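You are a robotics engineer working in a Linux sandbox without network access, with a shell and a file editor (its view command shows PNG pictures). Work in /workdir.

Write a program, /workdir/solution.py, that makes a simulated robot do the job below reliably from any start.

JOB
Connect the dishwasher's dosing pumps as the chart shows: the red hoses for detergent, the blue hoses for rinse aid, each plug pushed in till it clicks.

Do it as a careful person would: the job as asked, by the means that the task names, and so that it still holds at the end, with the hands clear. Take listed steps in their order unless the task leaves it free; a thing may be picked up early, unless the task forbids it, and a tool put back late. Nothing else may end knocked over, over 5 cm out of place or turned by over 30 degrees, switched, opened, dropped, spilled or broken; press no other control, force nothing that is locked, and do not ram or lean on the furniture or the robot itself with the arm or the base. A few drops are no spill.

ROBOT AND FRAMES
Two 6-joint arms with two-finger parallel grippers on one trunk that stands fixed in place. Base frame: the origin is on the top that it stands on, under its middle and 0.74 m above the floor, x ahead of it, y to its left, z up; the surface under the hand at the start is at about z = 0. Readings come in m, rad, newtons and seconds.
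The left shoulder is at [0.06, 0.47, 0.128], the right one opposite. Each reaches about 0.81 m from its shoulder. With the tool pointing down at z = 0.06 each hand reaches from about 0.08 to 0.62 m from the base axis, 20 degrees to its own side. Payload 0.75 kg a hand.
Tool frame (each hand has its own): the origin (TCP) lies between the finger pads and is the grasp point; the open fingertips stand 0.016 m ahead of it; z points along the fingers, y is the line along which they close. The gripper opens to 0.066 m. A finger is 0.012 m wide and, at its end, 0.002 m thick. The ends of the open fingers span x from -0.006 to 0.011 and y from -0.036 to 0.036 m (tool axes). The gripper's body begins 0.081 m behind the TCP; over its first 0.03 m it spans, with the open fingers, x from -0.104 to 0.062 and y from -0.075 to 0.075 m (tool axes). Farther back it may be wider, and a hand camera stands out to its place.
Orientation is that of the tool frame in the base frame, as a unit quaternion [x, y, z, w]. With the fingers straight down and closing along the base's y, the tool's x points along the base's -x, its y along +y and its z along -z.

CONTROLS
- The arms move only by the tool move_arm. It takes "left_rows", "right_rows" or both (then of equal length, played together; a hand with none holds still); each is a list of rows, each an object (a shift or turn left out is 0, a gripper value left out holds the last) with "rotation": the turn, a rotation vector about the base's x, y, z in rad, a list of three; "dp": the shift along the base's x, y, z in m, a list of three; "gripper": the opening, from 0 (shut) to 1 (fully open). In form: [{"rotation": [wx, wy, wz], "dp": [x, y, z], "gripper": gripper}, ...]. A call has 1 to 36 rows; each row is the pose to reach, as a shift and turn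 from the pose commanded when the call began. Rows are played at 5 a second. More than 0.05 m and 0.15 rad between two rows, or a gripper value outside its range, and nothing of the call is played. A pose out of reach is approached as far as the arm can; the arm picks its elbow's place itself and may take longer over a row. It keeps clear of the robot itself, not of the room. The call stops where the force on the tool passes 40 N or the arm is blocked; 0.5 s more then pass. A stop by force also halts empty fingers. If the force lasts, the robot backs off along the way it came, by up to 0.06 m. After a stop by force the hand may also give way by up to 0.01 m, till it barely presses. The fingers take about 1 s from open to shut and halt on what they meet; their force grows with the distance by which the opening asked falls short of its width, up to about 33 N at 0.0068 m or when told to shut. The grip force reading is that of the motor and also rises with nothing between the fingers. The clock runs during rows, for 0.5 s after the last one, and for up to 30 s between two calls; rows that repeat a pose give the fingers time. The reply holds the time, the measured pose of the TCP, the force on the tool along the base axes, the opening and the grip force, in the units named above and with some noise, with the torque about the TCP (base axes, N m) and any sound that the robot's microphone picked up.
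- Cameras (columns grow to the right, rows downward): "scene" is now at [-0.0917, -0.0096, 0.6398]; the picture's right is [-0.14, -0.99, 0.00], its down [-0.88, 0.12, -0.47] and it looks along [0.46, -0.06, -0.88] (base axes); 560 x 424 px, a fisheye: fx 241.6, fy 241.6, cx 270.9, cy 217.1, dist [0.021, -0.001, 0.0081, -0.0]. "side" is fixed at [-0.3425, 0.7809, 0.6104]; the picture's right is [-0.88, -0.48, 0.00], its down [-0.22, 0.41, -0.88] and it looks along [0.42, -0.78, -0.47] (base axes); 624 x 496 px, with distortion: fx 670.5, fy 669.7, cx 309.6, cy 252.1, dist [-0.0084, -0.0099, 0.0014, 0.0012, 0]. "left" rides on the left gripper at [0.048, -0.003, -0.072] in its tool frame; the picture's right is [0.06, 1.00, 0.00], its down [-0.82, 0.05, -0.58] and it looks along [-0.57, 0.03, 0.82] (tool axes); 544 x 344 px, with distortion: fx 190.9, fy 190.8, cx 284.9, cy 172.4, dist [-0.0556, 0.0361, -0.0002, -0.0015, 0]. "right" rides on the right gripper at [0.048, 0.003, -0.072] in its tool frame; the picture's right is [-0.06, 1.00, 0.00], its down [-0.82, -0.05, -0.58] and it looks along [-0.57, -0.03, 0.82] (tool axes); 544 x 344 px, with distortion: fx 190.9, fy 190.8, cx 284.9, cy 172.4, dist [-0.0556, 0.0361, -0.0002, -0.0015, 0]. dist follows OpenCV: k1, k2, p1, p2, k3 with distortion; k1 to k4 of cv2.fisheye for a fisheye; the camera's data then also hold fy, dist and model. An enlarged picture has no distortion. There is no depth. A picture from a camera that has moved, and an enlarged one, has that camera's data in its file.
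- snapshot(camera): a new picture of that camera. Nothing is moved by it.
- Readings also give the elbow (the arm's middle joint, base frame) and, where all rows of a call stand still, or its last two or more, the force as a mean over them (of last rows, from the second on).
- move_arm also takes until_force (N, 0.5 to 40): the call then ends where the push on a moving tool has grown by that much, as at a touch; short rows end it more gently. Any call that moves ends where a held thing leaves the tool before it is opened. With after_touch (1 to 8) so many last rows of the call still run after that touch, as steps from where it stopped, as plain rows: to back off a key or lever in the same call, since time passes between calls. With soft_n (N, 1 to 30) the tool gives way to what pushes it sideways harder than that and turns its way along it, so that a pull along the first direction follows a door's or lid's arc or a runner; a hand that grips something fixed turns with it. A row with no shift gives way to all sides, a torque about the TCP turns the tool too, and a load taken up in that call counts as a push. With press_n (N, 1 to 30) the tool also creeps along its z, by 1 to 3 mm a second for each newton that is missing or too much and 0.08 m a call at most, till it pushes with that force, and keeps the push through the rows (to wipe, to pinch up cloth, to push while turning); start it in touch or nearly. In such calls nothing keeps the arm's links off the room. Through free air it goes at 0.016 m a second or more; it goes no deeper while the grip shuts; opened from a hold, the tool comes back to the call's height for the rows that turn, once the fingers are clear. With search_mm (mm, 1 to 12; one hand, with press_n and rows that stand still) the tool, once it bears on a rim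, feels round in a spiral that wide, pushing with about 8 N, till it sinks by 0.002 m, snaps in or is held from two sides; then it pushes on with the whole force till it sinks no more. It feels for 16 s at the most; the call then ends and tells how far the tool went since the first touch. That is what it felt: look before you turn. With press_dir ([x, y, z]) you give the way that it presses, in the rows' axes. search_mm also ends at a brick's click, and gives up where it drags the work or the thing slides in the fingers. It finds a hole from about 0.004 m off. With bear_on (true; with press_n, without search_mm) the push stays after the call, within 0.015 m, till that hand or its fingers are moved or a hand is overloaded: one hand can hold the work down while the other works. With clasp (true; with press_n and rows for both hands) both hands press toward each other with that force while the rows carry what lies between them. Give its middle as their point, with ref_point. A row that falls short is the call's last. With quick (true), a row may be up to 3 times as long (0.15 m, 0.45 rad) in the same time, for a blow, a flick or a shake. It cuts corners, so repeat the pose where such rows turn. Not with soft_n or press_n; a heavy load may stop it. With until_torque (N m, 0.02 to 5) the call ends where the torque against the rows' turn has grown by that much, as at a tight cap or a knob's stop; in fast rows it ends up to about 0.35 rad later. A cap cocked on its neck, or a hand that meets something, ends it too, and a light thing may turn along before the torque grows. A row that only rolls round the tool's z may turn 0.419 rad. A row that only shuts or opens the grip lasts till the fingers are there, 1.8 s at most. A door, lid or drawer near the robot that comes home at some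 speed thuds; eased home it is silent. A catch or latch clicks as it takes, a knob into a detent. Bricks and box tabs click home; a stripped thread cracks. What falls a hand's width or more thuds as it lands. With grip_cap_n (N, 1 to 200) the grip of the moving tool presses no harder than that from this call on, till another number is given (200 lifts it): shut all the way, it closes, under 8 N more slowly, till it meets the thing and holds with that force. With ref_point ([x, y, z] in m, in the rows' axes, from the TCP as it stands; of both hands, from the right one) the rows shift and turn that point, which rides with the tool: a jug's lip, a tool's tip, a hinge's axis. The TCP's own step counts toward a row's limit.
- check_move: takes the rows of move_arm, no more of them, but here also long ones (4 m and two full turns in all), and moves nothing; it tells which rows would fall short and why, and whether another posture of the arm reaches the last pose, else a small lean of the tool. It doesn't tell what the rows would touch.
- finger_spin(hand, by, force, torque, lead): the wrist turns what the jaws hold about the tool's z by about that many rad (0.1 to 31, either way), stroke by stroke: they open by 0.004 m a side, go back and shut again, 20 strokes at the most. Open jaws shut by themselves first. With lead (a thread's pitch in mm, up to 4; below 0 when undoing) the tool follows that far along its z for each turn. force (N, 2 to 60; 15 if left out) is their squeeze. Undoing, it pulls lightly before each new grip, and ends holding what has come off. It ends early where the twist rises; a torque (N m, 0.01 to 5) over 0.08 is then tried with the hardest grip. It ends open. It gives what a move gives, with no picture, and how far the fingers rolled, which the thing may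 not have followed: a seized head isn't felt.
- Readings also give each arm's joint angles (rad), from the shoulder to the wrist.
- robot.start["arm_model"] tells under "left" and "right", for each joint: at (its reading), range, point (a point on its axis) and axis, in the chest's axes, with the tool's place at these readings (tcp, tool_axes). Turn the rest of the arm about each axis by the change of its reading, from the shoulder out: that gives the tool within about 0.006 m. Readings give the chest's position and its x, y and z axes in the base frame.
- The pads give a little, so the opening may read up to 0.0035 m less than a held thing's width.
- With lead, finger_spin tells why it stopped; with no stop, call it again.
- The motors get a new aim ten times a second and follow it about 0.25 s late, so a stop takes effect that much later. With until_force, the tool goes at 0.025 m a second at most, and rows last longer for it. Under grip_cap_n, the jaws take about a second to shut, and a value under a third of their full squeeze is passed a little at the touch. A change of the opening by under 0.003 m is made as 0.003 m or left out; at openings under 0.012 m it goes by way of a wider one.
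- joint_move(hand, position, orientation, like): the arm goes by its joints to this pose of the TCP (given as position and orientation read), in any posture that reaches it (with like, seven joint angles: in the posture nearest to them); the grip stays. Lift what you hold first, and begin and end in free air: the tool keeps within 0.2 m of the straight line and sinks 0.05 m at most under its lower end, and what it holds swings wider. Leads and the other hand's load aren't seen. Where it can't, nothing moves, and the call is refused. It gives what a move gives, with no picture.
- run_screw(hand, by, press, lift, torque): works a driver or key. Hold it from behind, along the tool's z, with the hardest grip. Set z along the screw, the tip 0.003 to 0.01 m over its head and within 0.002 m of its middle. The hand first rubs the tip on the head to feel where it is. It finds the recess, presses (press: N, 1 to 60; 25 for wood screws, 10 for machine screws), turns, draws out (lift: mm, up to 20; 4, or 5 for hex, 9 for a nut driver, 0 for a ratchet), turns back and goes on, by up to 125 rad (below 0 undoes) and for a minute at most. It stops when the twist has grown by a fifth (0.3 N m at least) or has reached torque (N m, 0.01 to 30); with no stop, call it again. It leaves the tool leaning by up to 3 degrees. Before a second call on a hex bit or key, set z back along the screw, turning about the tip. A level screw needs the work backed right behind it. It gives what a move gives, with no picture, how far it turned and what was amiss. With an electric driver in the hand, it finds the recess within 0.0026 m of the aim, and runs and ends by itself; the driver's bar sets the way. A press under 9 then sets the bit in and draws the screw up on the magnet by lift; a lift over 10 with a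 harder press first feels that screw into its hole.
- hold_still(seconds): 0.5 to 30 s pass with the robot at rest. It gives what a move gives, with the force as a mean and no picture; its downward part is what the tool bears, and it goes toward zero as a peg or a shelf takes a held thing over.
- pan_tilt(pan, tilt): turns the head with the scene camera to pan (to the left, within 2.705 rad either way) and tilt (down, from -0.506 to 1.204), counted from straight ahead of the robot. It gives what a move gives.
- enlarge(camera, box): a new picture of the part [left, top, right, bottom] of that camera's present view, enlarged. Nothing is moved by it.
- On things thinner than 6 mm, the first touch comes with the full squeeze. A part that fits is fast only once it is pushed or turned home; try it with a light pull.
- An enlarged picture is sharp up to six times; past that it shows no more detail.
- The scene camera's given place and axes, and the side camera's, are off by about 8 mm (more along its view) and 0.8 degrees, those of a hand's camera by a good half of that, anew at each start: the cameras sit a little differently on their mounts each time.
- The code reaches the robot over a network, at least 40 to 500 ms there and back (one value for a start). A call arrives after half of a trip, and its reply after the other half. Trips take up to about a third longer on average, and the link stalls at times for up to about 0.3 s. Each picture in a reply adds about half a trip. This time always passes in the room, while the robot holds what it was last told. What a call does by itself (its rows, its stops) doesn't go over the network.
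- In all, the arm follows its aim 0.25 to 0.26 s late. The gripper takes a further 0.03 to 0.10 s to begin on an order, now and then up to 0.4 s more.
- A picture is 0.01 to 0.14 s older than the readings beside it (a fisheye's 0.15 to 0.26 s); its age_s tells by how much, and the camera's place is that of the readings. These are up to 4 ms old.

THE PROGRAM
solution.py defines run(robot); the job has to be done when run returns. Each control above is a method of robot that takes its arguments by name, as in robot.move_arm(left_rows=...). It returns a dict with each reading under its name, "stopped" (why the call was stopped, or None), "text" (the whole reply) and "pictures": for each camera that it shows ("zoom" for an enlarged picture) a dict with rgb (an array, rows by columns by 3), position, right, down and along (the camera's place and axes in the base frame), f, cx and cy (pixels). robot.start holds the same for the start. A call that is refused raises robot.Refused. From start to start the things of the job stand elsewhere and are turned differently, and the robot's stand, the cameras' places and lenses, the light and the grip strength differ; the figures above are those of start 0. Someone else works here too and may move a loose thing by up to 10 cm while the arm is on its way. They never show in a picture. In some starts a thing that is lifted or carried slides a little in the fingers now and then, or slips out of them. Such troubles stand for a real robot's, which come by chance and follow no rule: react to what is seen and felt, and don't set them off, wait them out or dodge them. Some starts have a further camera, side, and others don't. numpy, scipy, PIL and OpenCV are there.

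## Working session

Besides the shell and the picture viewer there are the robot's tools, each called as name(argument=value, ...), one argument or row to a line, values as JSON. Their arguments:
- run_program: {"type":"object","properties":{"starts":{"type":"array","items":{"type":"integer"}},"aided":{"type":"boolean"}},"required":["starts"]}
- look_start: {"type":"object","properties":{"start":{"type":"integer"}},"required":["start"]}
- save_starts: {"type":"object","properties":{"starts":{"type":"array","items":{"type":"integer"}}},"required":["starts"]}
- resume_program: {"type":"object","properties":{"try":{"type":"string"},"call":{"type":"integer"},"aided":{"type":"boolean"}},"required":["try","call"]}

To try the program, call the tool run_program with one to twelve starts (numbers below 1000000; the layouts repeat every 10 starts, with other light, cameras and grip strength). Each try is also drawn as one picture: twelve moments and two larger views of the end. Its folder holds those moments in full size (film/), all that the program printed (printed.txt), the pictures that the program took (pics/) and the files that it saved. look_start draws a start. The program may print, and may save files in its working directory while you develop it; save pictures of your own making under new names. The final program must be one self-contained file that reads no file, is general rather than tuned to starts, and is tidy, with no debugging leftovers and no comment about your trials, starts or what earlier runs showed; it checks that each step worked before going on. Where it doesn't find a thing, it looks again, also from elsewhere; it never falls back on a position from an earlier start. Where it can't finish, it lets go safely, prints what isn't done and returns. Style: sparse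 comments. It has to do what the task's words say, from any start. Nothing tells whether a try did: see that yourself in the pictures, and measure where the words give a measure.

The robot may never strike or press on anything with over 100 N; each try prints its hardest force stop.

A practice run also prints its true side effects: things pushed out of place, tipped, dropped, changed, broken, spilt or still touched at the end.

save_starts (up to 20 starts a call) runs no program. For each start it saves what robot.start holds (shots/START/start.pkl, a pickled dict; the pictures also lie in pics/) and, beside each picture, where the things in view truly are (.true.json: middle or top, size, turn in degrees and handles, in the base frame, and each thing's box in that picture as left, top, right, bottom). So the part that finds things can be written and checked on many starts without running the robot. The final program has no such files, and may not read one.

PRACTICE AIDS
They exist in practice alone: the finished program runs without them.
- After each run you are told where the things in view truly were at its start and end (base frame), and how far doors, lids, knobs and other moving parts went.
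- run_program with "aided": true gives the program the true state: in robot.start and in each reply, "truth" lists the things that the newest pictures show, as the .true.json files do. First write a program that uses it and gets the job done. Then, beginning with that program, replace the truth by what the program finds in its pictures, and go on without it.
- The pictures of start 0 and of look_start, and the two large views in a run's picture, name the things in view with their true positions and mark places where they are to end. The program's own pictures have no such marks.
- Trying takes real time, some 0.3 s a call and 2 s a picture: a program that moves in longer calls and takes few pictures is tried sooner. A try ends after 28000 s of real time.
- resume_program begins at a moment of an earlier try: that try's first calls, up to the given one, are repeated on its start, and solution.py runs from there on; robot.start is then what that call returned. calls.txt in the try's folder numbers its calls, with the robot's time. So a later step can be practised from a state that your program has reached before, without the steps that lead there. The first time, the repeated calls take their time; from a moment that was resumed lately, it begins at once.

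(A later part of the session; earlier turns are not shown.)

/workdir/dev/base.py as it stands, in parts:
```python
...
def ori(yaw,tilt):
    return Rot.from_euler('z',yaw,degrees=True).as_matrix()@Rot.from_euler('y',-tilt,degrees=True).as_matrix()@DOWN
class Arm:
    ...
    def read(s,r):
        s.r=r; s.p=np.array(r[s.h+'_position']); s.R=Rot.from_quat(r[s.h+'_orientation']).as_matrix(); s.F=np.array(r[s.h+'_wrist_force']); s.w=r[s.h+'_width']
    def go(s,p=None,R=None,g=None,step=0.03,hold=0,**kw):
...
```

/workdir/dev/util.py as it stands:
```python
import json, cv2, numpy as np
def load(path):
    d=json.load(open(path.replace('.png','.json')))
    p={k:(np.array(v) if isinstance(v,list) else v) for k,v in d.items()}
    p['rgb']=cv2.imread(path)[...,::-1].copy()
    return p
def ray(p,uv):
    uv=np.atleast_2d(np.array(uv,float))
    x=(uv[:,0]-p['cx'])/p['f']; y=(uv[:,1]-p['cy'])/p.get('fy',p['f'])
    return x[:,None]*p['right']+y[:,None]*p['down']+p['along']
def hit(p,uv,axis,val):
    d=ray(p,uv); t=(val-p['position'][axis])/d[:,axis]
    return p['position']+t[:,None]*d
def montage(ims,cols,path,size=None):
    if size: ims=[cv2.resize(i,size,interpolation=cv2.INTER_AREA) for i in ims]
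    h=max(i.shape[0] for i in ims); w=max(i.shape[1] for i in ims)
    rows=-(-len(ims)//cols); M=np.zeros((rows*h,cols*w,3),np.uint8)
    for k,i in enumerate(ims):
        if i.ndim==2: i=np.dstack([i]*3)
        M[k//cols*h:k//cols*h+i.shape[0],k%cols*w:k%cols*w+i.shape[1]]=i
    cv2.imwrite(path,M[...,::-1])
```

run_program(
  starts=[0,13,27],
)

```text
start 0: the program ran to its end; ended at 129 s after 116 calls; force stops 0; side effects: none; picture: runs/007_start0/film.png
truly, at the start (base frame, m): red hose middle [0.1, 0.283, 0.004]; red hose plug middle [0.201, 0.345, 0.007], turned -76.0 degrees; red hose plug middle [0.219, 0.275, 0.007], turned -76.0 degrees; red hose middle [0.081, 0.16, 0.004]; red hose plug middle [0.199, 0.17, 0.007], turned -103.0 degrees; red hose plug middle [0.183, 0.1, 0.007], turned -103.0 degrees; blue hose middle [0.122, -0.278, 0.004]; blue hose plug middle [0.24, -0.293, 0.007], turned -115.0 degrees; blue hose plug middle [0.209, -0.359, 0.007], turned -115.0 degrees; blue hose middle [0.134, 0.043, 0.004]; blue hose plug middle [0.25, 0.07, 0.007], turned -94.0 degrees; blue hose plug middle [0.244, -0.001, 0.007], turned -94.0 degrees
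truly, at the end (base frame, m): red hose middle [0.1, 0.283, 0.004]; red hose plug middle [0.201, 0.345, 0.007], turned -76.0 degrees; red hose plug middle [0.219, 0.275, 0.007], turned -76.0 degrees; red hose middle [0.081, 0.16, 0.004]; red hose plug middle [0.199, 0.17, 0.007], turned -103.0 degrees; red hose plug middle [0.183, 0.1, 0.007], turned -103.0 degrees; blue hose middle [0.122, -0.278, 0.004]; blue hose plug middle [0.24, -0.293, 0.007], turned -115.0 degrees; blue hose plug middle [0.209, -0.359, 0.007], turned -115.0 degrees; blue hose middle [0.134, 0.043, 0.004]; blue hose plug middle [0.25, 0.07, 0.007], turned -94.0 degrees; blue hose plug middle [0.244, -0.001, 0.007], turned -94.0 degrees

start 13: the program ran to its end; ended at 158 s after 116 calls; force stops 0; side effects: none; picture: runs/007_start13/film.png
truly, at the start (base frame, m): red hose middle [0.05, 0.284, 0.004]; red hose plug middle [0.168, 0.277, 0.007], turned -110.0 degrees; red hose plug middle [0.143, 0.21, 0.007], turned -110.0 degrees; red hose middle [0.097, 0.172, 0.004]; red hose plug middle [0.215, 0.162, 0.007], turned -113.0 degrees; red hose plug middle [0.187, 0.095, 0.007], turned -113.0 degrees; blue hose middle [0.046, -0.292, 0.004]; blue hose plug middle [0.159, -0.255, 0.007], turned -90.0 degrees; blue hose plug middle [0.159, -0.327, 0.007], turned -90.0 degrees; blue hose middle [0.135, -0.101, 0.004]; blue hose plug middle [0.252, -0.126, 0.007], turned -120.0 degrees; blue hose plug middle [0.216, -0.188, 0.007], turned -120.0 degrees
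truly, at the end (base frame, m): red hose middle [0.05, 0.284, 0.004]; red hose plug middle [0.168, 0.277, 0.007], turned -110.0 degrees; red hose plug middle [0.143, 0.21, 0.007], turned -110.0 degrees; red hose middle [0.097, 0.172, 0.004]; red hose plug middle [0.215, 0.162, 0.007], turned -113.0 degrees; red hose plug middle [0.187, 0.095, 0.007], turned -113.0 degrees; blue hose middle [0.046, -0.292, 0.004]; blue hose plug middle [0.159, -0.255, 0.007], turned -90.0 degrees; blue hose plug middle [0.159, -0.327, 0.007], turned -90.0 degrees; blue hose middle [0.135, -0.101, 0.004]; blue hose plug middle [0.252, -0.126, 0.007], turned -120.0 degrees; blue hose plug middle [0.216, -0.188, 0.007], turned -120.0 degrees

start 27: the program ran to its end; ended at 141 s after 116 calls; force stops 0; side effects: none; picture: runs/007_start27/film.png
truly, at the start (base frame, m): red hose middle [0.124, 0.293, 0.004]; red hose plug middle [0.208, 0.377, 0.007], turned -62.0 degrees; red hose plug middle [0.241, 0.313, 0.007], turned -62.0 degrees; red hose middle [0.151, 0.112, 0.004]; red hose plug middle [0.269, 0.118, 0.007], turned -105.0 degrees; red hose plug middle [0.251, 0.049, 0.007], turned -105.0 degrees; blue hose middle [0.06, -0.273, 0.004]; blue hose plug middle [0.175, -0.241, 0.007], turned -92.0 degrees; blue hose plug middle [0.172, -0.313, 0.007], turned -92.0 degrees; blue hose middle [0.112, -0.095, 0.004]; blue hose plug middle [0.23, -0.102, 0.007], turned -111.0 degrees; blue hose plug middle [0.204, -0.169, 0.007], turned -111.0 degrees
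truly, at the end (base frame, m): red hose middle [0.124, 0.293, 0.004]; red hose plug middle [0.208, 0.377, 0.007], turned -62.0 degrees; red hose plug middle [0.241, 0.313, 0.007], turned -62.0 degrees; red hose middle [0.151, 0.112, 0.004]; red hose plug middle [0.269, 0.118, 0.007], turned -105.0 degrees; red hose plug middle [0.251, 0.049, 0.007], turned -105.0 degrees; blue hose middle [0.06, -0.273, 0.004]; blue hose plug middle [0.175, -0.241, 0.007], turned -92.0 degrees; blue hose plug middle [0.172, -0.313, 0.007], turned -92.0 degrees; blue hose middle [0.112, -0.095, 0.004]; blue hose plug middle [0.23, -0.102, 0.007], turned -111.0 degrees; blue hose plug middle [0.204, -0.169, 0.007], turned -111.0 degrees
```

```bash
cd /workdir; python3 -c "import matplotlib; print(matplotlib.__version__)"; python3 -c "import numba" ; which gcc; cat > dev/plot1.py <<'EOF'
import pickle,numpy as np,cv2
W,H=260,170
M=np.full((H*3,W*6,3),255,np.uint8)
for r,s in enumerate((0,13,27)):
    log=pickle.load(open(f'runs/007_start{s}/log.pkl','rb'))
    for b,col in enumerate([(0,0,255),(0,160,0),(255,0,0)]):
        l=log[b*36:(b+1)*36]; e=np.array([x[3]-x[2] for x in l])*1000
        for j in range(6):
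            pts=np.c_[j*W+10+np.arange(36)*6.8, r*H+H/2-e[:,j]*2.5].astype(np.int32)
            cv2.polylines(M,[pts],False,col,1,cv2.LINE_AA)
            for v in (-20,-10,0,10,20): cv2.line(M,(j*W,int(r*H+H/2-v*2.5)),(j*W+W-5,int(r*H+H/2-v*2.5)),(200,200,200) if v else (0,0,0),1)
        print(s,l[0][0],l[0][1],'hi',e[15:21].mean(0).round(1),'lo',e[25:28].mean(0).round(1))
cv2.imwrite('pics/a.png',M)
EOF
python3 dev/plot1.py
```

```text
0 left 0.35 hi [  5.6 -26.4  -1.5  11.6  21.2 -17.2] lo [  2.4 -44.6  13.8   5.5  15.9 -20.9]
0 left 0.05 hi [ 8.7 17.7  9.4 -6.2  3.6  8.2] lo [  2.4 -14.3  24.9 -14.7  -7.3   5.8]
0 right -0.17 hi [ 9.8 -9.2  7.1  2.1 11.7 -3. ] lo [  6.3 -37.4  23.3  -7.8   6.9  -7.3]
13 left 0.35 hi [  9.  -15.1  -5.2  11.   22.1 -12.2] lo [  6.8 -35.2  10.4   1.8  18.6 -10.6]
13 left 0.05 hi [ 7.4 26.2  4.1 -7.1  4.7  7. ] lo [  5.1  -8.5  17.8 -13.7   1.7   5.9]
13 right -0.17 hi [  8.  -11.7   9.4   2.3  10.9  -4.4] lo [  4.3 -41.3  28.3  -4.9   1.5  -6. ]
27 left 0.35 hi [  7.1 -27.5  -2.9  15.7  24.6 -21.1] lo [  3.  -46.6  15.1   3.8  12.6 -18.5]
27 left 0.05 hi [ 8.3 19.3  7.8 -6.3  3.7  8.5] lo [  3.  -15.5  21.9 -14.9  -4.6   2.6]
27 right -0.17 hi [ 8.8 -7.1  6.7 -3.3 14.7 -2.2] lo [  3.  -38.8  24.  -11.3   3.   -2.6]Traceback (most recent call last):
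  File "<string>", line 1, in <module>
    import matplotlib; print(matplotlib.__version__)
    ^^^^^^^^^^^^^^^^^
ModuleNotFoundError: No module named 'matplotlib'
Traceback (most recent call last):
  File "<string>", line 1, in <module>
    import numba
ModuleNotFoundError: No module named 'numba'
which: no gcc in (/usr/local/sbin:/usr/local/bin:/usr/sbin:/usr/bin:/sbin:/bin)
```

View /workdir/pics/a.png

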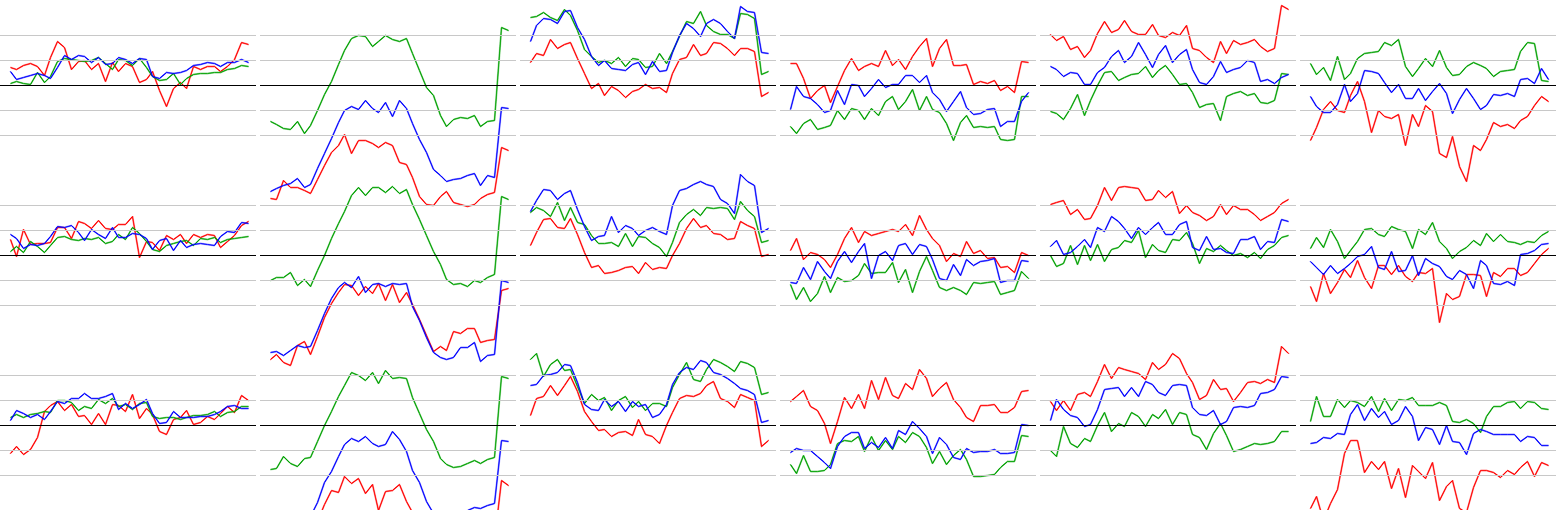

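```bash
cd /workdir; python3 -c "
import pickle,numpy as np
np.set_printoptions(precision=1,suppress=True,linewidth=160)
log=pickle.load(open('runs/007_start0/log.pkl','rb'))
l=log[72:]
for i,x in enumerate(l): print(i,((x[2]-l[0][2])*1000)[:2],((x[4]-l[0][4])*1000),(x[3]-x[4])*1000,x[5],x[6])
"
```

```text
0 [0. 0.] [0. 0. 0. 0. 0. 0.] [-0.4  0.4  0.1 -1.9  1.3  0.6] [ 0.6 -0.4  4.4] 90.8
1 [6. 6.] [ 1.  9.  0. 14.  5.  0.] [ 1.3 -1.6  0.5 -0.7  1.   2.6] [ -0.7 -10.5  -1.1] 91.6
2 [12. 12.] [10. 14.  0. 15.  7.  9.] [-0.7  0.6 -2.8  0.4  2.2 -2.7] [ -0.4 -10.7  -1.3] 92.4
3 [18. 18.] [15. 21. -9. 20. 14. 14.] [ 0.9  0.4 -0.4  0.4  2.6 -2. ] [ -0.5 -12.2  -1.1] 93.2
4 [24. 24.] [ 22.  32. -18.  26.  23.  21.] [ 0.9 -2.5  1.1 -1.8 -0.5  0.4] [ -0.2 -12.9  -1.8] 94.0
5 [30. 30.] [ 28.  33. -18.  27.  24.  35.] [ 0.  -0.9 -0.1 -0.2  0.   0.2] [ -2.  -11.7  -0.4] 94.9
6 [36. 36.] [ 33.  39. -23.  33.  28.  35.] [-0.2 -0.  -0.7  0.7  2.  -0.6] [ -0.8 -12.3  -1.3] 95.7
7 [30. 30.] [ 31.  40. -23.  34.  28.  33.] [ 0.2 -0.5 -1.4  1.9  0.9 -1.3] [-2.4 -8.7 -0.8] 96.5
8 [24. 24.] [ 29.  40. -25.  26.  24.  33.] [ 0.9 -0.6  1.6 -1.9  0.6  2.1] [-0.5  3.4  3. ] 97.3
9 [18. 18.] [ 22.  40. -23.  26.  21.  28.] [ 0.3 -0.4 -1.   0.2  2.3  0.4] [-0.7  6.5  2.4] 98.1
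10 [12. 12.] [ 19.  40. -21.  19.  19.  23.] [-0.9  0.1 -0.7  0.7  0.8 -1.3] [0.5 9.5 0.3] 98.9
11 [6. 6.] [ 10.  40. -12.  10.   7.  14.] [ 1.7 -1.3 -1.5 -0.6  1.6 -1.9] [ 0.3 14.  -2.2] 99.7
12 [0. 0.] [  5.  35. -11.   7.   5.   4.] [-1.5 -0.7  0.2 -0.6  0.3 -1.9] [ 1.1 13.6 -1.3] 100.5
13 [-6. -6.] [-2. 28. -5.  5.  4. -1.] [ 1.2 -0.8 -0.1 -0.9  0.7  0.2] [ 1.7 14.  -2.6] 101.3
14 [-12. -12.] [-11.  25.   2.  -4.  -7. -15.] [ 1.4 -0.2 -1.7 -1.1  0.9  2.5] [ 1.6 13.2 -2.9] 102.1
15 [-18. -18.] [-14.  16.   9. -11. -17. -17.] [-1.3 -0.3 -0.1  0.9 -0.3 -1.3] [ 1.1 13.7 -2.5] 102.8
16 [-24. -24.] [-20.   9.  16. -14. -19. -22.] [ 1.2 -0.9 -0.3 -1.7  0.8  1.9] [ 0.8 14.  -1.7] 103.7
17 [-30. -30.] [-27.   7.  17. -18. -21. -31.] [ 1.4 -0.9 -0.1 -0.5  0.6  0. ] [ 1.6 12.6 -2.1] 104.5
18 [-36. -36.] [-32.  -5.  28. -25. -31. -31.] [-1.1 -0.6  0.   0.7 -2.3 -2.3] [ 1.5 13.3 -1.4] 105.2
19 [-42. -42.] [-39.  -7.  33. -34. -38. -38.] [ 1.7  1.7 -2.9  0.7  2.   1.6] [ 1.8 13.  -2.1] 106.1
20 [-48. -48.] [-44. -14.  38. -37. -42. -45.] [ 0.5 -0.3 -1.5  0.6  1.8 -1.4] [ 1.  14.  -1.9] 106.9
21 [-42. -42.] [-44. -14.  38. -39. -44. -45.] [-0.5 -0.6 -0.4  2.   2.1 -3.2] [ 3.4  7.1 -0.9] 107.7
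22 [-36. -36.] [-41. -14.  38. -34. -42. -36.] [ 2.  -0.9  0.2  0.1  0.6 -0.5] [ 1.6 -2.6 -4.2] 108.5
23 [-30. -30.] [-32. -14.  38. -32. -38. -28.] [ 1.4  0.  -0.9 -0.8  2.2  1.7] [ 0.2 -4.6 -2.7] 109.3
24 [-24. -24.] [-25. -14.  30. -23. -28. -24.] [-0.1 -1.  -0.7  0.3  1.4 -0.1] [ -0.4 -10.5  -2.5] 110.1
25 [-18. -18.] [-18. -10.  21. -14. -16. -19.] [-0.6 -1.2 -0.8  1.3  1.4 -3.6] [ -1.8 -11.7  -2.1] 110.8
26 [-12. -12.] [-13.  -7.  19. -14. -14. -14.] [ 1.2 -0.6 -0.   0.8  0.9 -1.3] [ -0.8 -11.9  -1.8] 111.7
27 [-6. -6.] [-4.  0. 14. -9. -7. -5.] [-0.1 -0.7  0.6 -0.9  0.8  0.3] [ -1.3 -12.4  -1.8] 112.5
28 [-6. -6.] [-4.  0. 14. -9. -7. -5.] [ 0.5 -0.3 -0.7 -0.4  1.8  0. ] [  0.  -11.9  -0.4] 113.3
29 [-6. -6.] [-4.  0. 10. -9. -5. -5.] [ 1.4  0.8 -0.1  0.9  2.6  0.7] [-0.2 -9.3 -0.7] 116.1
30 [-6. -6.] [-4.  2.  9. -9. -5. -5.] [ 0.8 -0.4 -1.8  1.3  1.9 -0.4] [-0.5 -5.6  0.9] 120.9
31 [34. 34.] [ 35.  39. -21.  27.  28.  39.] [ 0.6 -2.3  1.1 -1.8  1.1  2.2] [ -0.7 -11.5  -1. ] 121.7
32 [34. 34.] [ 36.  40. -23.  27.  30.  40.] [ 1.2  0.6  1.2  0.5 -0.2  1.6] [ -0.6 -12.1  -1. ] 122.5
33 [34. 34.] [ 36.  40. -25.  27.  30.  40.] [ 1.3 -0.1  2.7  0.3 -1.7 -0.2] [ -0.1 -10.5   0.2] 124.3
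34 [-6. -6.] [-2. 28.  2. -2. -9.  2.] [ 0.5 -0.2 -0.5 -2.6 -0.4  3.5] [ 1.8 13.  -1.5] 125.5
35 [-6. -6.] [ -4.  28.   2.  -2. -10.   2.] [ 1.1 -0.3 -1.   1.1  1.8 -0.7] [ 1.6 12.2 -2.9] 127.3
```

```bash
cd /workdir; cat dev/base.py > solution.py; cat >> solution.py <<'EOF'
def plug(r,near):
    ps=[t for t in r['truth'] if 'plug' in t['name']]
    t=min(ps,key=lambda t:np.linalg.norm(np.array(t['centre'])-near)); return t['centre'],t['yaw'],t['tilt']
def extra(r):
    return [l for l in r['text'].split('\n') if not l.startswith(('left','right','chest','head','t:'))]
def run(robot):
    L=Arm(robot,'left'); L.cp=np.array([0.2527,0.1671,0.0449]); L.cR=ori(0,30)
    def shots(h='left'):
        r=robot.enlarge(camera=h,box=[225,110,345,185])
        print('plug',plug(r,L.p),'tcp',L.p)
    L.go([0.264,0.1583,0.049]); print(plug(L.r,L.p))
    r=robot.move_arm(left_rows=[{'dp':[0,0,0]}]*3,press_n=20,search_mm=4,press_dir=[1,0,0]); L.read(r); print(r['t'],r['stopped'],extra(r),L.F,L.p)
    shots(); L.cp=L.p.copy()
    for i in range(4):
        r=L.go(L.cp+[0.004,0,0],step=0.002); print(plug(r,L.p), extra(r))
    shots()
    for i in range(8):
        r=L.go(L.cp-[0.004,0,0],step=0.002); print(plug(r,L.p), extra(r))
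    shots()
EOF
```

```text
(no output)
```

resume_program(
  try="005_start0",
  call=33,
  aided=true,
)

```text
start 0: the program ran to its end; ended at 50 s after 17 calls; force stops 0; side effects: dose red hose1 a is still touched; picture: runs/008_start0/film.png
truly, at the start (base frame, m): red hose middle [0.1, 0.283, 0.004]; red hose plug middle [0.201, 0.345, 0.007], turned -76.0 degrees; red hose plug middle [0.219, 0.275, 0.007], turned -76.0 degrees; red hose middle [0.081, 0.16, 0.004]; red hose plug middle [0.199, 0.17, 0.007], turned -103.0 degrees; red hose plug middle [0.183, 0.1, 0.007], turned -103.0 degrees; blue hose middle [0.122, -0.278, 0.004]; blue hose plug middle [0.24, -0.293, 0.007], turned -115.0 degrees; blue hose plug middle [0.209, -0.359, 0.007], turned -115.0 degrees; blue hose middle [0.134, 0.043, 0.004]; blue hose plug middle [0.25, 0.07, 0.007], turned -94.0 degrees; blue hose plug middle [0.244, -0.001, 0.007], turned -94.0 degrees
truly, at the end (base frame, m): red hose middle [0.1, 0.283, 0.004]; red hose plug middle [0.201, 0.345, 0.007], turned -76.0 degrees; red hose plug middle [0.219, 0.275, 0.007], turned -76.0 degrees; red hose middle [0.138, 0.17, 0.01]; red hose plug middle [0.268, 0.164, 0.034], turned -92.0 degrees; red hose plug middle [0.207, 0.084, 0.008], turned -116.0 degrees; blue hose middle [0.122, -0.278, 0.004]; blue hose plug middle [0.24, -0.293, 0.007], turned -115.0 degrees; blue hose plug middle [0.209, -0.359, 0.007], turned -115.0 degrees; blue hose middle [0.135, 0.042, 0.004]; blue hose plug middle [0.251, 0.066, 0.007], turned -95.0 degrees; blue hose plug middle [0.244, -0.001, 0.007], turned -94.0 degrees
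left cmd [0.264  0.1583 0.049 ] err [-3.5  4.   2.5] rot [ 0.18 -0.6  -0.66] F [-3.6 11.7  0. ] w 0.0137 None
([0.271, 0.167, 0.039], -90.0, 90)
35.3 None ['the left tool went since the first touch: [0.0002, -0.0083, 0.0028]'] [-10.4  -2.    9.7] [0.2653 0.1543 0.054 ]
plug ([0.276, 0.159, 0.042], -89.0, 89) tcp [0.2653 0.1543 0.054 ]
left cmd [0.2693 0.1543 0.054 ] err [-3.9 -0.1 -0.9] rot [-0.74  0.34 -0.79] F [-16.6   1.1   9.6] w 0.0137 None
([0.276, 0.158, 0.041], -89.0, 89) []
left cmd [0.2733 0.1543 0.054 ] err [-7.7 -0.1 -2.4] rot [-0.65  0.45 -1.12] F [-22.5   5.7   8.9] w 0.0137 None
([0.276, 0.158, 0.04], -90.0, 90) []
left cmd [0.2773 0.1543 0.054 ] err [-11.4  -0.1  -3.9] rot [-0.31  0.82 -1.51] F [-27.8  10.7   6.8] w 0.0137 None
([0.276, 0.158, 0.038], -91.0, 91) []
left cmd [0.2813 0.1543 0.054 ] err [-15.1  -0.3  -6. ] rot [-0.17  1.15 -1.59] F [-31.3  12.1   6.2] w 0.0137 None
([0.276, 0.158, 0.037], -93.0, 95) []
plug ([0.276, 0.158, 0.037], -93.0, 95) tcp [0.2662 0.154  0.048 ]
left cmd [0.2773 0.1543 0.054 ] err [-11.1  -0.5  -6.2] rot [-0.2   1.18 -1.48] F [-24.4   7.1   2.4] w 0.0137 None
([0.276, 0.158, 0.036], -93.0, 95) []
left cmd [0.2733 0.1543 0.054 ] err [-7.1 -0.6 -6.2] rot [-0.4   1.18 -1.17] F [-18.6   2.2   4.3] w 0.0137 None
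([0.276, 0.158, 0.036], -93.0, 95) []
left cmd [0.2693 0.1543 0.054 ] err [-3.2 -0.7 -6.2] rot [-0.6   1.15 -0.87] F [-11.1  -1.4  -0.1] w 0.0137 None
([0.276, 0.158, 0.036], -92.0, 95) []
left cmd [0.2653 0.1543 0.054 ] err [ 0.7 -0.5 -6. ] rot [-0.49  0.68 -0.84] F [-5.3 -7.1 -0.4] w 0.0137 None
([0.276, 0.158, 0.037], -92.0, 96) []
left cmd [0.2613 0.1543 0.054 ] err [ 4.5  0.7 -6. ] rot [-0.09  0.2  -0.97] F [-0.8 -7.8 -1.4] w 0.0137 None
([0.276, 0.159, 0.037], -93.0, 96) []
left cmd [0.2573 0.1543 0.054 ] err [ 8.5  3.2 -6.6] rot [ 0.23 -0.13 -0.41] F [ 4.3 -7.1 -2.2] w 0.0137 None
([0.276, 0.162, 0.036], -92.0, 97) []
left cmd [0.2533 0.1543 0.054 ] err [ 9.   4.2 -7.7] rot [ 0.48 -0.13 -0.46] F [  5.  -10.5  -3.6] w 0.0137 None
([0.272, 0.163, 0.035], -92.0, 97) []
left cmd [0.2493 0.1543 0.054 ] err [ 9.3  4.6 -8.8] rot [ 0.84 -0.02 -0.49] F [  5.9 -11.4  -5.6] w 0.0137 None
([0.268, 0.164, 0.034], -92.0, 97) []
plug ([0.268, 0.164, 0.034], -92.0, 97) tcp [0.2586 0.1589 0.0452]
```

```bash
cd /workdir; cat dev/base.py > solution.py; cat >> solution.py <<'EOF'
def run(robot):
    import io,contextlib
    log=[]
    def keep(tag,*rs):
        log.append((tag,{k:v for k,v in rs[0].items() if k not in('pictures','text')},[list(r['pictures'].values())[0] for r in rs]))
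    with contextlib.redirect_stdout(io.StringIO()):
      L=Arm(robot,'left'); R=Arm(robot,'right')
      L.go([0.2,0.44,0.3]); R.go([0.2,-0.44,0.3]); robot.pan_tilt(pan=0,tilt=1.1)
      keep('scene',robot.snapshot(camera='scene'),*[robot.enlarge(camera='scene',box=b) for b in ([125,130,245,250],[210,130,330,250],[295,130,415,250],[125,200,275,330],[265,200,415,330])])
      for A,sg,ys in ((L,1,(0.355,0.22,0.165,0.045)),(R,-1,(-0.32,-0.185,-0.13,-0.015))):
        h=A.h
        def shots(tag): keep(h+tag,robot.snapshot(camera=h),robot.enlarge(camera=h,box=[165,110,405,270]))
        A.go([0.2,0.3*sg,0.2],ori(0,30))
        for y in ys:
            A.go([0.225,y,0.052],ori(0,30)); A.go([0.245,y,0.052],hold=1); shots('port')
        for x,y,yaw in ((0.2,0.05,-20*sg),(0.15,0.2,20*sg),(0.13,0.3,-20*sg)):
            A.go([x,y*sg,0.08],ori(yaw,30)); A.go([x,y*sg,0.055],hold=1); shots('pick')
        A.go([0.25,0.25*sg,0.22],ori(0,5))
        for g in (1,0.55,0.2):
            A.go(g=g,hold=3); keep(h+'finger',robot.snapshot(camera=h),robot.enlarge(camera=h,box=[200,100,370,200]))
        A.go([0.2,0.44*sg,0.3],ori(0,0))
    pickle.dump((robot.start['arm_model'],log),open('log.pkl','wb'))
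EOF
```

```text
(no output)
```

run_program(
  starts=[0,13,17,8,26,35],
)

```text
start 0: the program ran to its end; ended at 72 s after 89 calls; force stops 0; side effects: none; picture: runs/009_start0/film.png
truly, at the start (base frame, m): red hose middle [0.1, 0.283, 0.004]; red hose plug middle [0.201, 0.345, 0.007], turned -76.0 degrees; red hose plug middle [0.219, 0.275, 0.007], turned -76.0 degrees; red hose middle [0.081, 0.16, 0.004]; red hose plug middle [0.199, 0.17, 0.007], turned -103.0 degrees; red hose plug middle [0.183, 0.1, 0.007], turned -103.0 degrees; blue hose middle [0.122, -0.278, 0.004]; blue hose plug middle [0.24, -0.293, 0.007], turned -115.0 degrees; blue hose plug middle [0.209, -0.359, 0.007], turned -115.0 degrees; blue hose middle [0.134, 0.043, 0.004]; blue hose plug middle [0.25, 0.07, 0.007], turned -94.0 degrees; blue hose plug middle [0.244, -0.001, 0.007], turned -94.0 degrees
truly, at the end (base frame, m): red hose middle [0.1, 0.283, 0.004]; red hose plug middle [0.201, 0.345, 0.007], turned -76.0 degrees; red hose plug middle [0.219, 0.275, 0.007], turned -76.0 degrees; red hose middle [0.081, 0.16, 0.004]; red hose plug middle [0.199, 0.17, 0.007], turned -103.0 degrees; red hose plug middle [0.183, 0.1, 0.007], turned -103.0 degrees; blue hose middle [0.122, -0.278, 0.004]; blue hose plug middle [0.24, -0.293, 0.007], turned -115.0 degrees; blue hose plug middle [0.209, -0.359, 0.007], turned -115.0 degrees; blue hose middle [0.134, 0.043, 0.004]; blue hose plug middle [0.25, 0.07, 0.007], turned -94.0 degrees; blue hose plug middle [0.244, -0.001, 0.007], turned -94.0 degrees

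start 13: the program ran to its end; ended at 99 s after 89 calls; force stops 0; side effects: none; picture: runs/009_start13/film.png
truly, at the start (base frame, m): red hose middle [0.05, 0.284, 0.004]; red hose plug middle [0.168, 0.277, 0.007], turned -110.0 degrees; red hose plug middle [0.143, 0.21, 0.007], turned -110.0 degrees; red hose middle [0.097, 0.172, 0.004]; red hose plug middle [0.215, 0.162, 0.007], turned -113.0 degrees; red hose plug middle [0.187, 0.095, 0.007], turned -113.0 degrees; blue hose middle [0.046, -0.292, 0.004]; blue hose plug middle [0.159, -0.255, 0.007], turned -90.0 degrees; blue hose plug middle [0.159, -0.327, 0.007], turned -90.0 degrees; blue hose middle [0.135, -0.101, 0.004]; blue hose plug middle [0.252, -0.126, 0.007], turned -120.0 degrees; blue hose plug middle [0.216, -0.188, 0.007], turned -120.0 degrees
truly, at the end (base frame, m): red hose middle [0.05, 0.284, 0.004]; red hose plug middle [0.168, 0.277, 0.007], turned -110.0 degrees; red hose plug middle [0.143, 0.21, 0.007], turned -110.0 degrees; red hose middle [0.097, 0.172, 0.004]; red hose plug middle [0.215, 0.162, 0.007], turned -113.0 degrees; red hose plug middle [0.187, 0.095, 0.007], turned -113.0 degrees; blue hose middle [0.046, -0.292, 0.004]; blue hose plug middle [0.159, -0.255, 0.007], turned -90.0 degrees; blue hose plug middle [0.159, -0.327, 0.007], turned -90.0 degrees; blue hose middle [0.135, -0.101, 0.004]; blue hose plug middle [0.252, -0.126, 0.007], turned -120.0 degrees; blue hose plug middle [0.216, -0.188, 0.007], turned -120.0 degrees

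start 17: the program ran to its end; ended at 70 s after 89 calls; force stops 0; side effects: none; picture: runs/009_start17/film.png
truly, at the start (base frame, m): red hose middle [0.124, 0.293, 0.004]; red hose plug middle [0.208, 0.377, 0.007], turned -62.0 degrees; red hose plug middle [0.241, 0.313, 0.007], turned -62.0 degrees; red hose middle [0.151, 0.112, 0.004]; red hose plug middle [0.269, 0.118, 0.007], turned -105.0 degrees; red hose plug middle [0.251, 0.049, 0.007], turned -105.0 degrees; blue hose middle [0.06, -0.273, 0.004]; blue hose plug middle [0.175, -0.241, 0.007], turned -92.0 degrees; blue hose plug middle [0.172, -0.313, 0.007], turned -92.0 degrees; blue hose middle [0.112, -0.095, 0.004]; blue hose plug middle [0.23, -0.102, 0.007], turned -111.0 degrees; blue hose plug middle [0.204, -0.169, 0.007], turned -111.0 degrees
truly, at the end (base frame, m): red hose middle [0.124, 0.293, 0.004]; red hose plug middle [0.208, 0.377, 0.007], turned -62.0 degrees; red hose plug middle [0.241, 0.313, 0.007], turned -62.0 degrees; red hose middle [0.151, 0.112, 0.004]; red hose plug middle [0.269, 0.118, 0.007], turned -105.0 degrees; red hose plug middle [0.251, 0.049, 0.007], turned -105.0 degrees; blue hose middle [0.06, -0.273, 0.004]; blue hose plug middle [0.175, -0.241, 0.007], turned -92.0 degrees; blue hose plug middle [0.172, -0.313, 0.007], turned -92.0 degrees; blue hose middle [0.112, -0.095, 0.004]; blue hose plug middle [0.23, -0.102, 0.007], turned -111.0 degrees; blue hose plug middle [0.204, -0.169, 0.007], turned -111.0 degrees

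start 8: the program ran to its end; ended at 71 s after 89 calls; force stops 0; side effects: none; picture: runs/009_start8/film.png
truly, at the start (base frame, m): red hose middle [0.137, 0.248, 0.004]; red hose plug middle [0.221, 0.333, 0.007], turned -62.0 degrees; red hose plug middle [0.254, 0.27, 0.007], turned -62.0 degrees; red hose middle [0.153, 0.115, 0.004]; red hose plug middle [0.257, 0.172, 0.007], turned -79.0 degrees; red hose plug middle [0.271, 0.101, 0.007], turned -79.0 degrees; blue hose middle [0.098, -0.283, 0.004]; blue hose plug middle [0.216, -0.272, 0.007], turned -102.0 degrees; blue hose plug middle [0.201, -0.342, 0.007], turned -102.0 degrees; blue hose middle [0.075, -0.117, 0.004]; blue hose plug middle [0.183, -0.068, 0.007], turned -83.0 degrees; blue hose plug middle [0.191, -0.14, 0.007], turned -83.0 degrees
truly, at the end (base frame, m): red hose middle [0.137, 0.248, 0.004]; red hose plug middle [0.221, 0.333, 0.007], turned -62.0 degrees; red hose plug middle [0.254, 0.27, 0.007], turned -62.0 degrees; red hose middle [0.153, 0.115, 0.004]; red hose plug middle [0.257, 0.172, 0.007], turned -79.0 degrees; red hose plug middle [0.271, 0.101, 0.007], turned -79.0 degrees; blue hose middle [0.098, -0.283, 0.004]; blue hose plug middle [0.216, -0.272, 0.007], turned -102.0 degrees; blue hose plug middle [0.201, -0.342, 0.007], turned -102.0 degrees; blue hose middle [0.075, -0.117, 0.004]; blue hose plug middle [0.183, -0.068, 0.007], turned -83.0 degrees; blue hose plug middle [0.191, -0.14, 0.007], turned -83.0 degrees

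start 26: the program ran to its end; ended at 79 s after 89 calls; force stops 2, the hardest at 48 N; side effects: none; picture: runs/009_start26/film.png
truly, at the start (base frame, m): red hose middle [0.009, 0.241, 0.004]; red hose plug middle [0.081, 0.336, 0.007], turned -55.0 degrees; red hose plug middle [0.123, 0.277, 0.007], turned -54.0 degrees; red hose middle [0.044, 0.098, 0.004]; red hose plug middle [0.143, 0.164, 0.007], turned -74.0 degrees; red hose plug middle [0.163, 0.094, 0.007], turned -74.0 degrees; blue hose middle [0.04, -0.304, 0.004]; blue hose plug middle [0.156, -0.276, 0.007], turned -94.0 degrees; blue hose plug middle [0.151, -0.348, 0.007], turned -94.0 degrees; blue hose middle [0.062, -0.146, 0.004]; blue hose plug middle [0.134, -0.051, 0.007], turned -55.0 degrees; blue hose plug middle [0.175, -0.11, 0.007], turned -55.0 degrees
truly, at the end (base frame, m): red hose middle [0.009, 0.241, 0.004]; red hose plug middle [0.081, 0.336, 0.007], turned -55.0 degrees; red hose plug middle [0.123, 0.277, 0.007], turned -54.0 degrees; red hose middle [0.044, 0.098, 0.004]; red hose plug middle [0.143, 0.164, 0.007], turned -74.0 degrees; red hose plug middle [0.163, 0.094, 0.007], turned -74.0 degrees; blue hose middle [0.04, -0.304, 0.004]; blue hose plug middle [0.156, -0.276, 0.007], turned -94.0 degrees; blue hose plug middle [0.151, -0.348, 0.007], turned -94.0 degrees; blue hose middle [0.062, -0.146, 0.004]; blue hose plug middle [0.134, -0.051, 0.007], turned -55.0 degrees; blue hose plug middle [0.175, -0.11, 0.007], turned -55.0 degrees

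start 35: the program ran to its end; ended at 84 s after 89 calls; force stops 0; side effects: none; picture: runs/009_start35/film.png
truly, at the start (base frame, m): red hose middle [0.128, 0.206, 0.004]; red hose plug middle [0.225, 0.274, 0.007], turned -73.0 degrees; red hose plug middle [0.247, 0.205, 0.007], turned -73.0 degrees; red hose middle [0.143, 0.081, 0.004]; red hose plug middle [0.259, 0.105, 0.007], turned -96.0 degrees; red hose plug middle [0.252, 0.033, 0.007], turned -96.0 degrees; blue hose middle [0.053, -0.204, 0.006]; blue hose plug middle [0.159, -0.24, 0.01], turned 84.0 degrees; blue hose plug middle [0.143, -0.26, 0.01], turned 42.0 degrees; blue hose middle [0.141, -0.073, 0.004]; blue hose plug middle [0.249, -0.016, 0.007], turned -77.0 degrees; blue hose plug middle [0.254, -0.083, 0.007], turned -76.0 degrees
truly, at the end (base frame, m): red hose middle [0.128, 0.206, 0.004]; red hose plug middle [0.225, 0.274, 0.007], turned -73.0 degrees; red hose plug middle [0.247, 0.205, 0.007], turned -73.0 degrees; red hose middle [0.143, 0.081, 0.004]; red hose plug middle [0.259, 0.105, 0.007], turned -96.0 degrees; red hose plug middle [0.252, 0.033, 0.007], turned -96.0 degrees; blue hose middle [0.053, -0.204, 0.006]; blue hose plug middle [0.159, -0.24, 0.01], turned 84.0 degrees; blue hose plug middle [0.143, -0.26, 0.01], turned 42.0 degrees; blue hose middle [0.141, -0.073, 0.004]; blue hose plug middle [0.249, -0.016, 0.007], turned -77.0 degrees; blue hose plug middle [0.254, -0.083, 0.007], turned -76.0 degrees
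```

```bash
cd /workdir; python3 -c "
import sys,pickle; sys.path.insert(0,'dev')
from util import *
ims=[]
for s in (0,13,17,8,26,35):
    am,log=pickle.load(open(f'runs/009_start{s}/log.pkl','rb'))
    if s==26:
        for t,r,p in log[1:]: print(t,r[t[:5].rstrip('pf')+'_position'],r['t'])
    ims+=[log[i][2][0]['rgb'][::-1,::-1] for i in (1,3,12)]
montage(ims,3,'pics/a.png',(476,301))
"
```

```text
Traceback (most recent call last):
  File "<string>", line 8, in <module>
    for t,r,p in log[1:]: print(t,r[t[:5].rstrip('pf')+'_position'],r['t'])
                                  ~^^^^^^^^^^^^^^^^^^^^^^^^^^^^^^^^
KeyError: 'left_position'
```

View /workdir/pics/a.png

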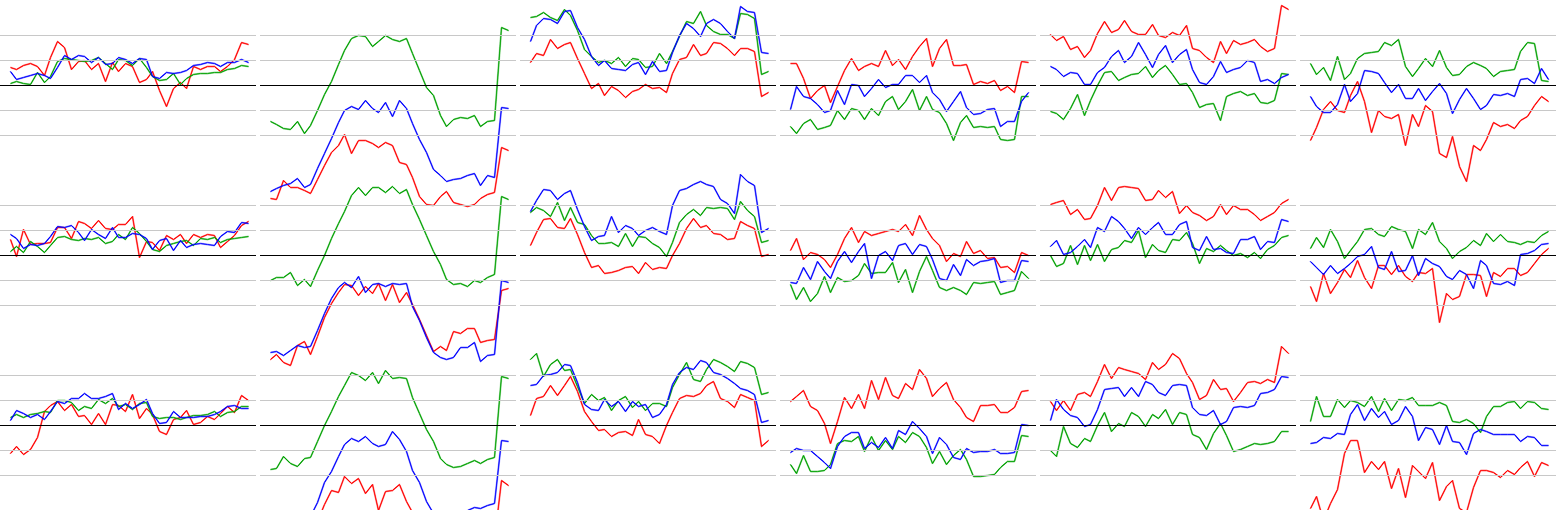

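```bash
cd /workdir; python3 -c "
import sys,pickle; sys.path.insert(0,'dev')
from util import *
ims=[]
for s in (0,13,17,8,26,35):
    am,log=pickle.load(open(f'runs/009_start{s}/log.pkl','rb'))
    if s==26:
        for t,r,p in log[1:]: print(t,p[0]['position'],r)
    ims+=[log[i][2][0]['rgb'][::-1,::-1] for i in (1,3,12)]
montage(ims,3,'pics/a.png',(476,301))
"
```

```text
leftport [0.1609 0.3583 0.0933] {'stopped': None, 'taken': ''}
leftport [0.162  0.3497 0.0923] {'stopped': None, 'taken': ''}
leftport [0.16   0.2972 0.0911] {'stopped': None, 'taken': ''}
leftport [0.1591 0.1769 0.0909] {'stopped': None, 'taken': ''}
leftpick [0.1218 0.2059 0.098 ] {'stopped': None, 'taken': ''}
leftpick [0.0734 0.2988 0.1008] {'stopped': None, 'taken': ''}
leftpick [0.0735 0.2981 0.0995] {'stopped': None, 'taken': ''}
leftfinger [0.2249 0.2295 0.2804] {'stopped': None, 'taken': ''}
leftfinger [0.2257 0.2295 0.2807] {'stopped': None, 'taken': ''}
leftfinger [0.2259 0.2293 0.2808] {'stopped': None, 'taken': ''}
rightport [ 0.1648 -0.3252  0.0954] {'stopped': None, 'taken': ''}
rightport [ 0.1655 -0.1913  0.0958] {'stopped': None, 'taken': ''}
rightport [ 0.1659 -0.1361  0.096 ] {'stopped': None, 'taken': ''}
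rightport [ 0.1644 -0.0216  0.0927] {'stopped': None, 'taken': ''}
rightpick [ 0.1283 -0.0771  0.1023] {'stopped': None, 'taken': ''}
rightpick [ 0.0786 -0.1751  0.1013] {'stopped': None, 'taken': ''}
rightpick [ 0.0587 -0.3273  0.1032] {'stopped': None, 'taken': ''}
rightfinger [ 0.1935 -0.2523  0.2905] {'stopped': None, 'taken': ''}
rightfinger [ 0.1937 -0.2522  0.291 ] {'stopped': None, 'taken': ''}
rightfinger [ 0.194  -0.2525  0.2915] {'stopped': None, 'taken': ''}
```

View /workdir/pics/a.png

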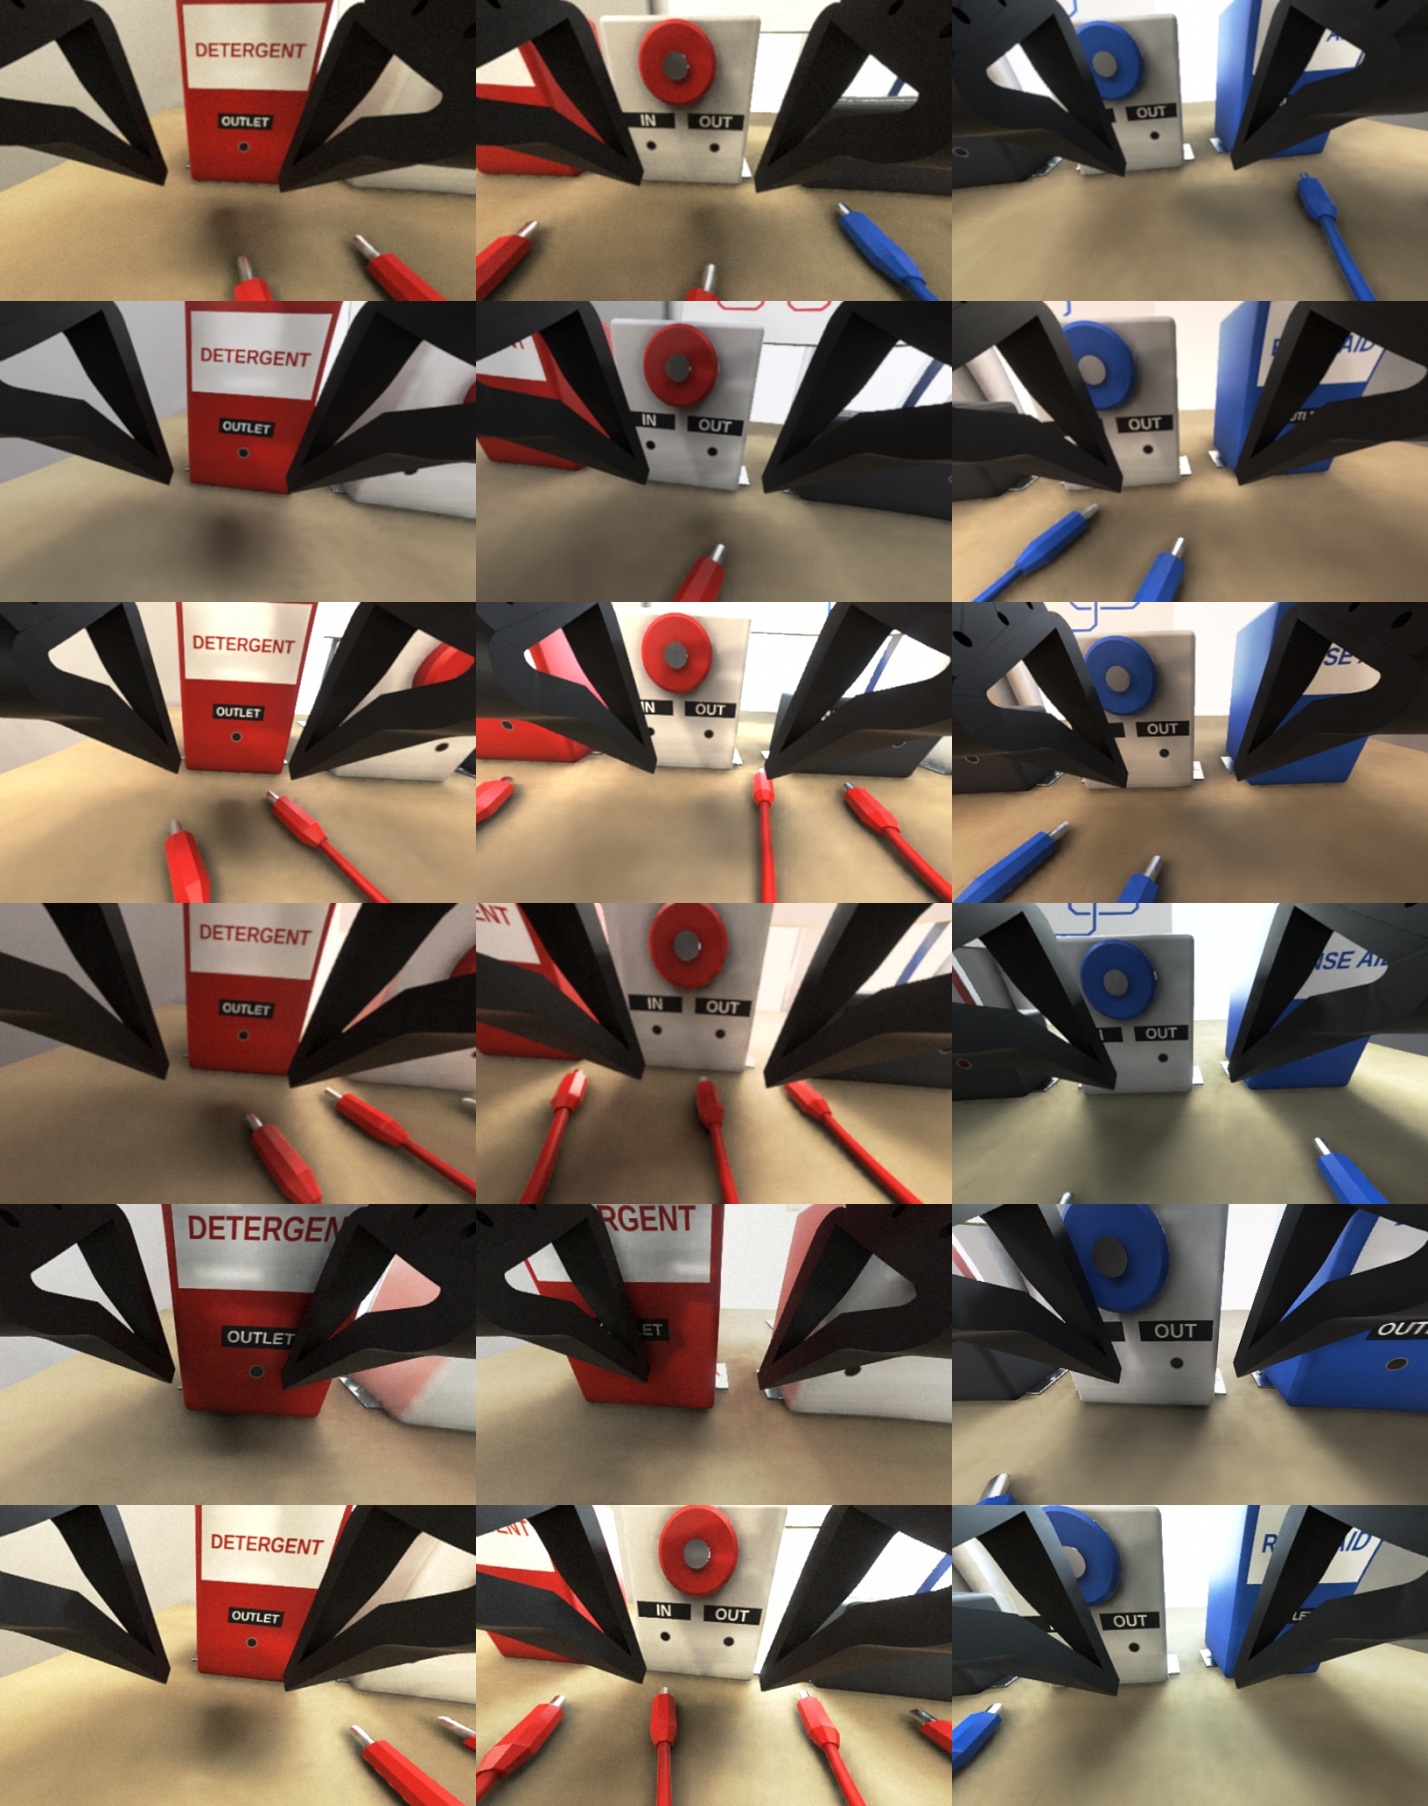

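```bash
cd /workdir; head -24 runs/009_start26/calls.txt | tail -16; ls runs/009_start26/film; python3 -c "
import cv2
print(cv2.imread('runs/009_start26/film.png').shape)
import glob
fs=sorted(glob.glob('runs/009_start26/film/*'))
print(cv2.imread(fs[2]).shape)
"
```

```text
9 8.9 s enlarge
10 10.9 s move_arm
11 12.7 s move_arm
12 13.8 s move_arm
13 14.0 s snapshot
14 14.3 s enlarge
15 15.5 s move_arm
16 16.5 s move_arm
17 16.7 s snapshot
18 16.9 s enlarge
19 18.1 s move_arm
20 19.2 s move_arm
21 19.4 s snapshot
22 19.6 s enlarge
23 21.4 s move_arm
24 22.5 s move_arm
00_0s.png
01_6s.png
02_13s.png
03_18s.png
04_24s.png
05_35s.png
06_41s.png
07_53s.png
08_59s.png
09_64s.png
10_76s.png
11_79s.png
(1000, 1280, 3)
(400, 640, 3)
```

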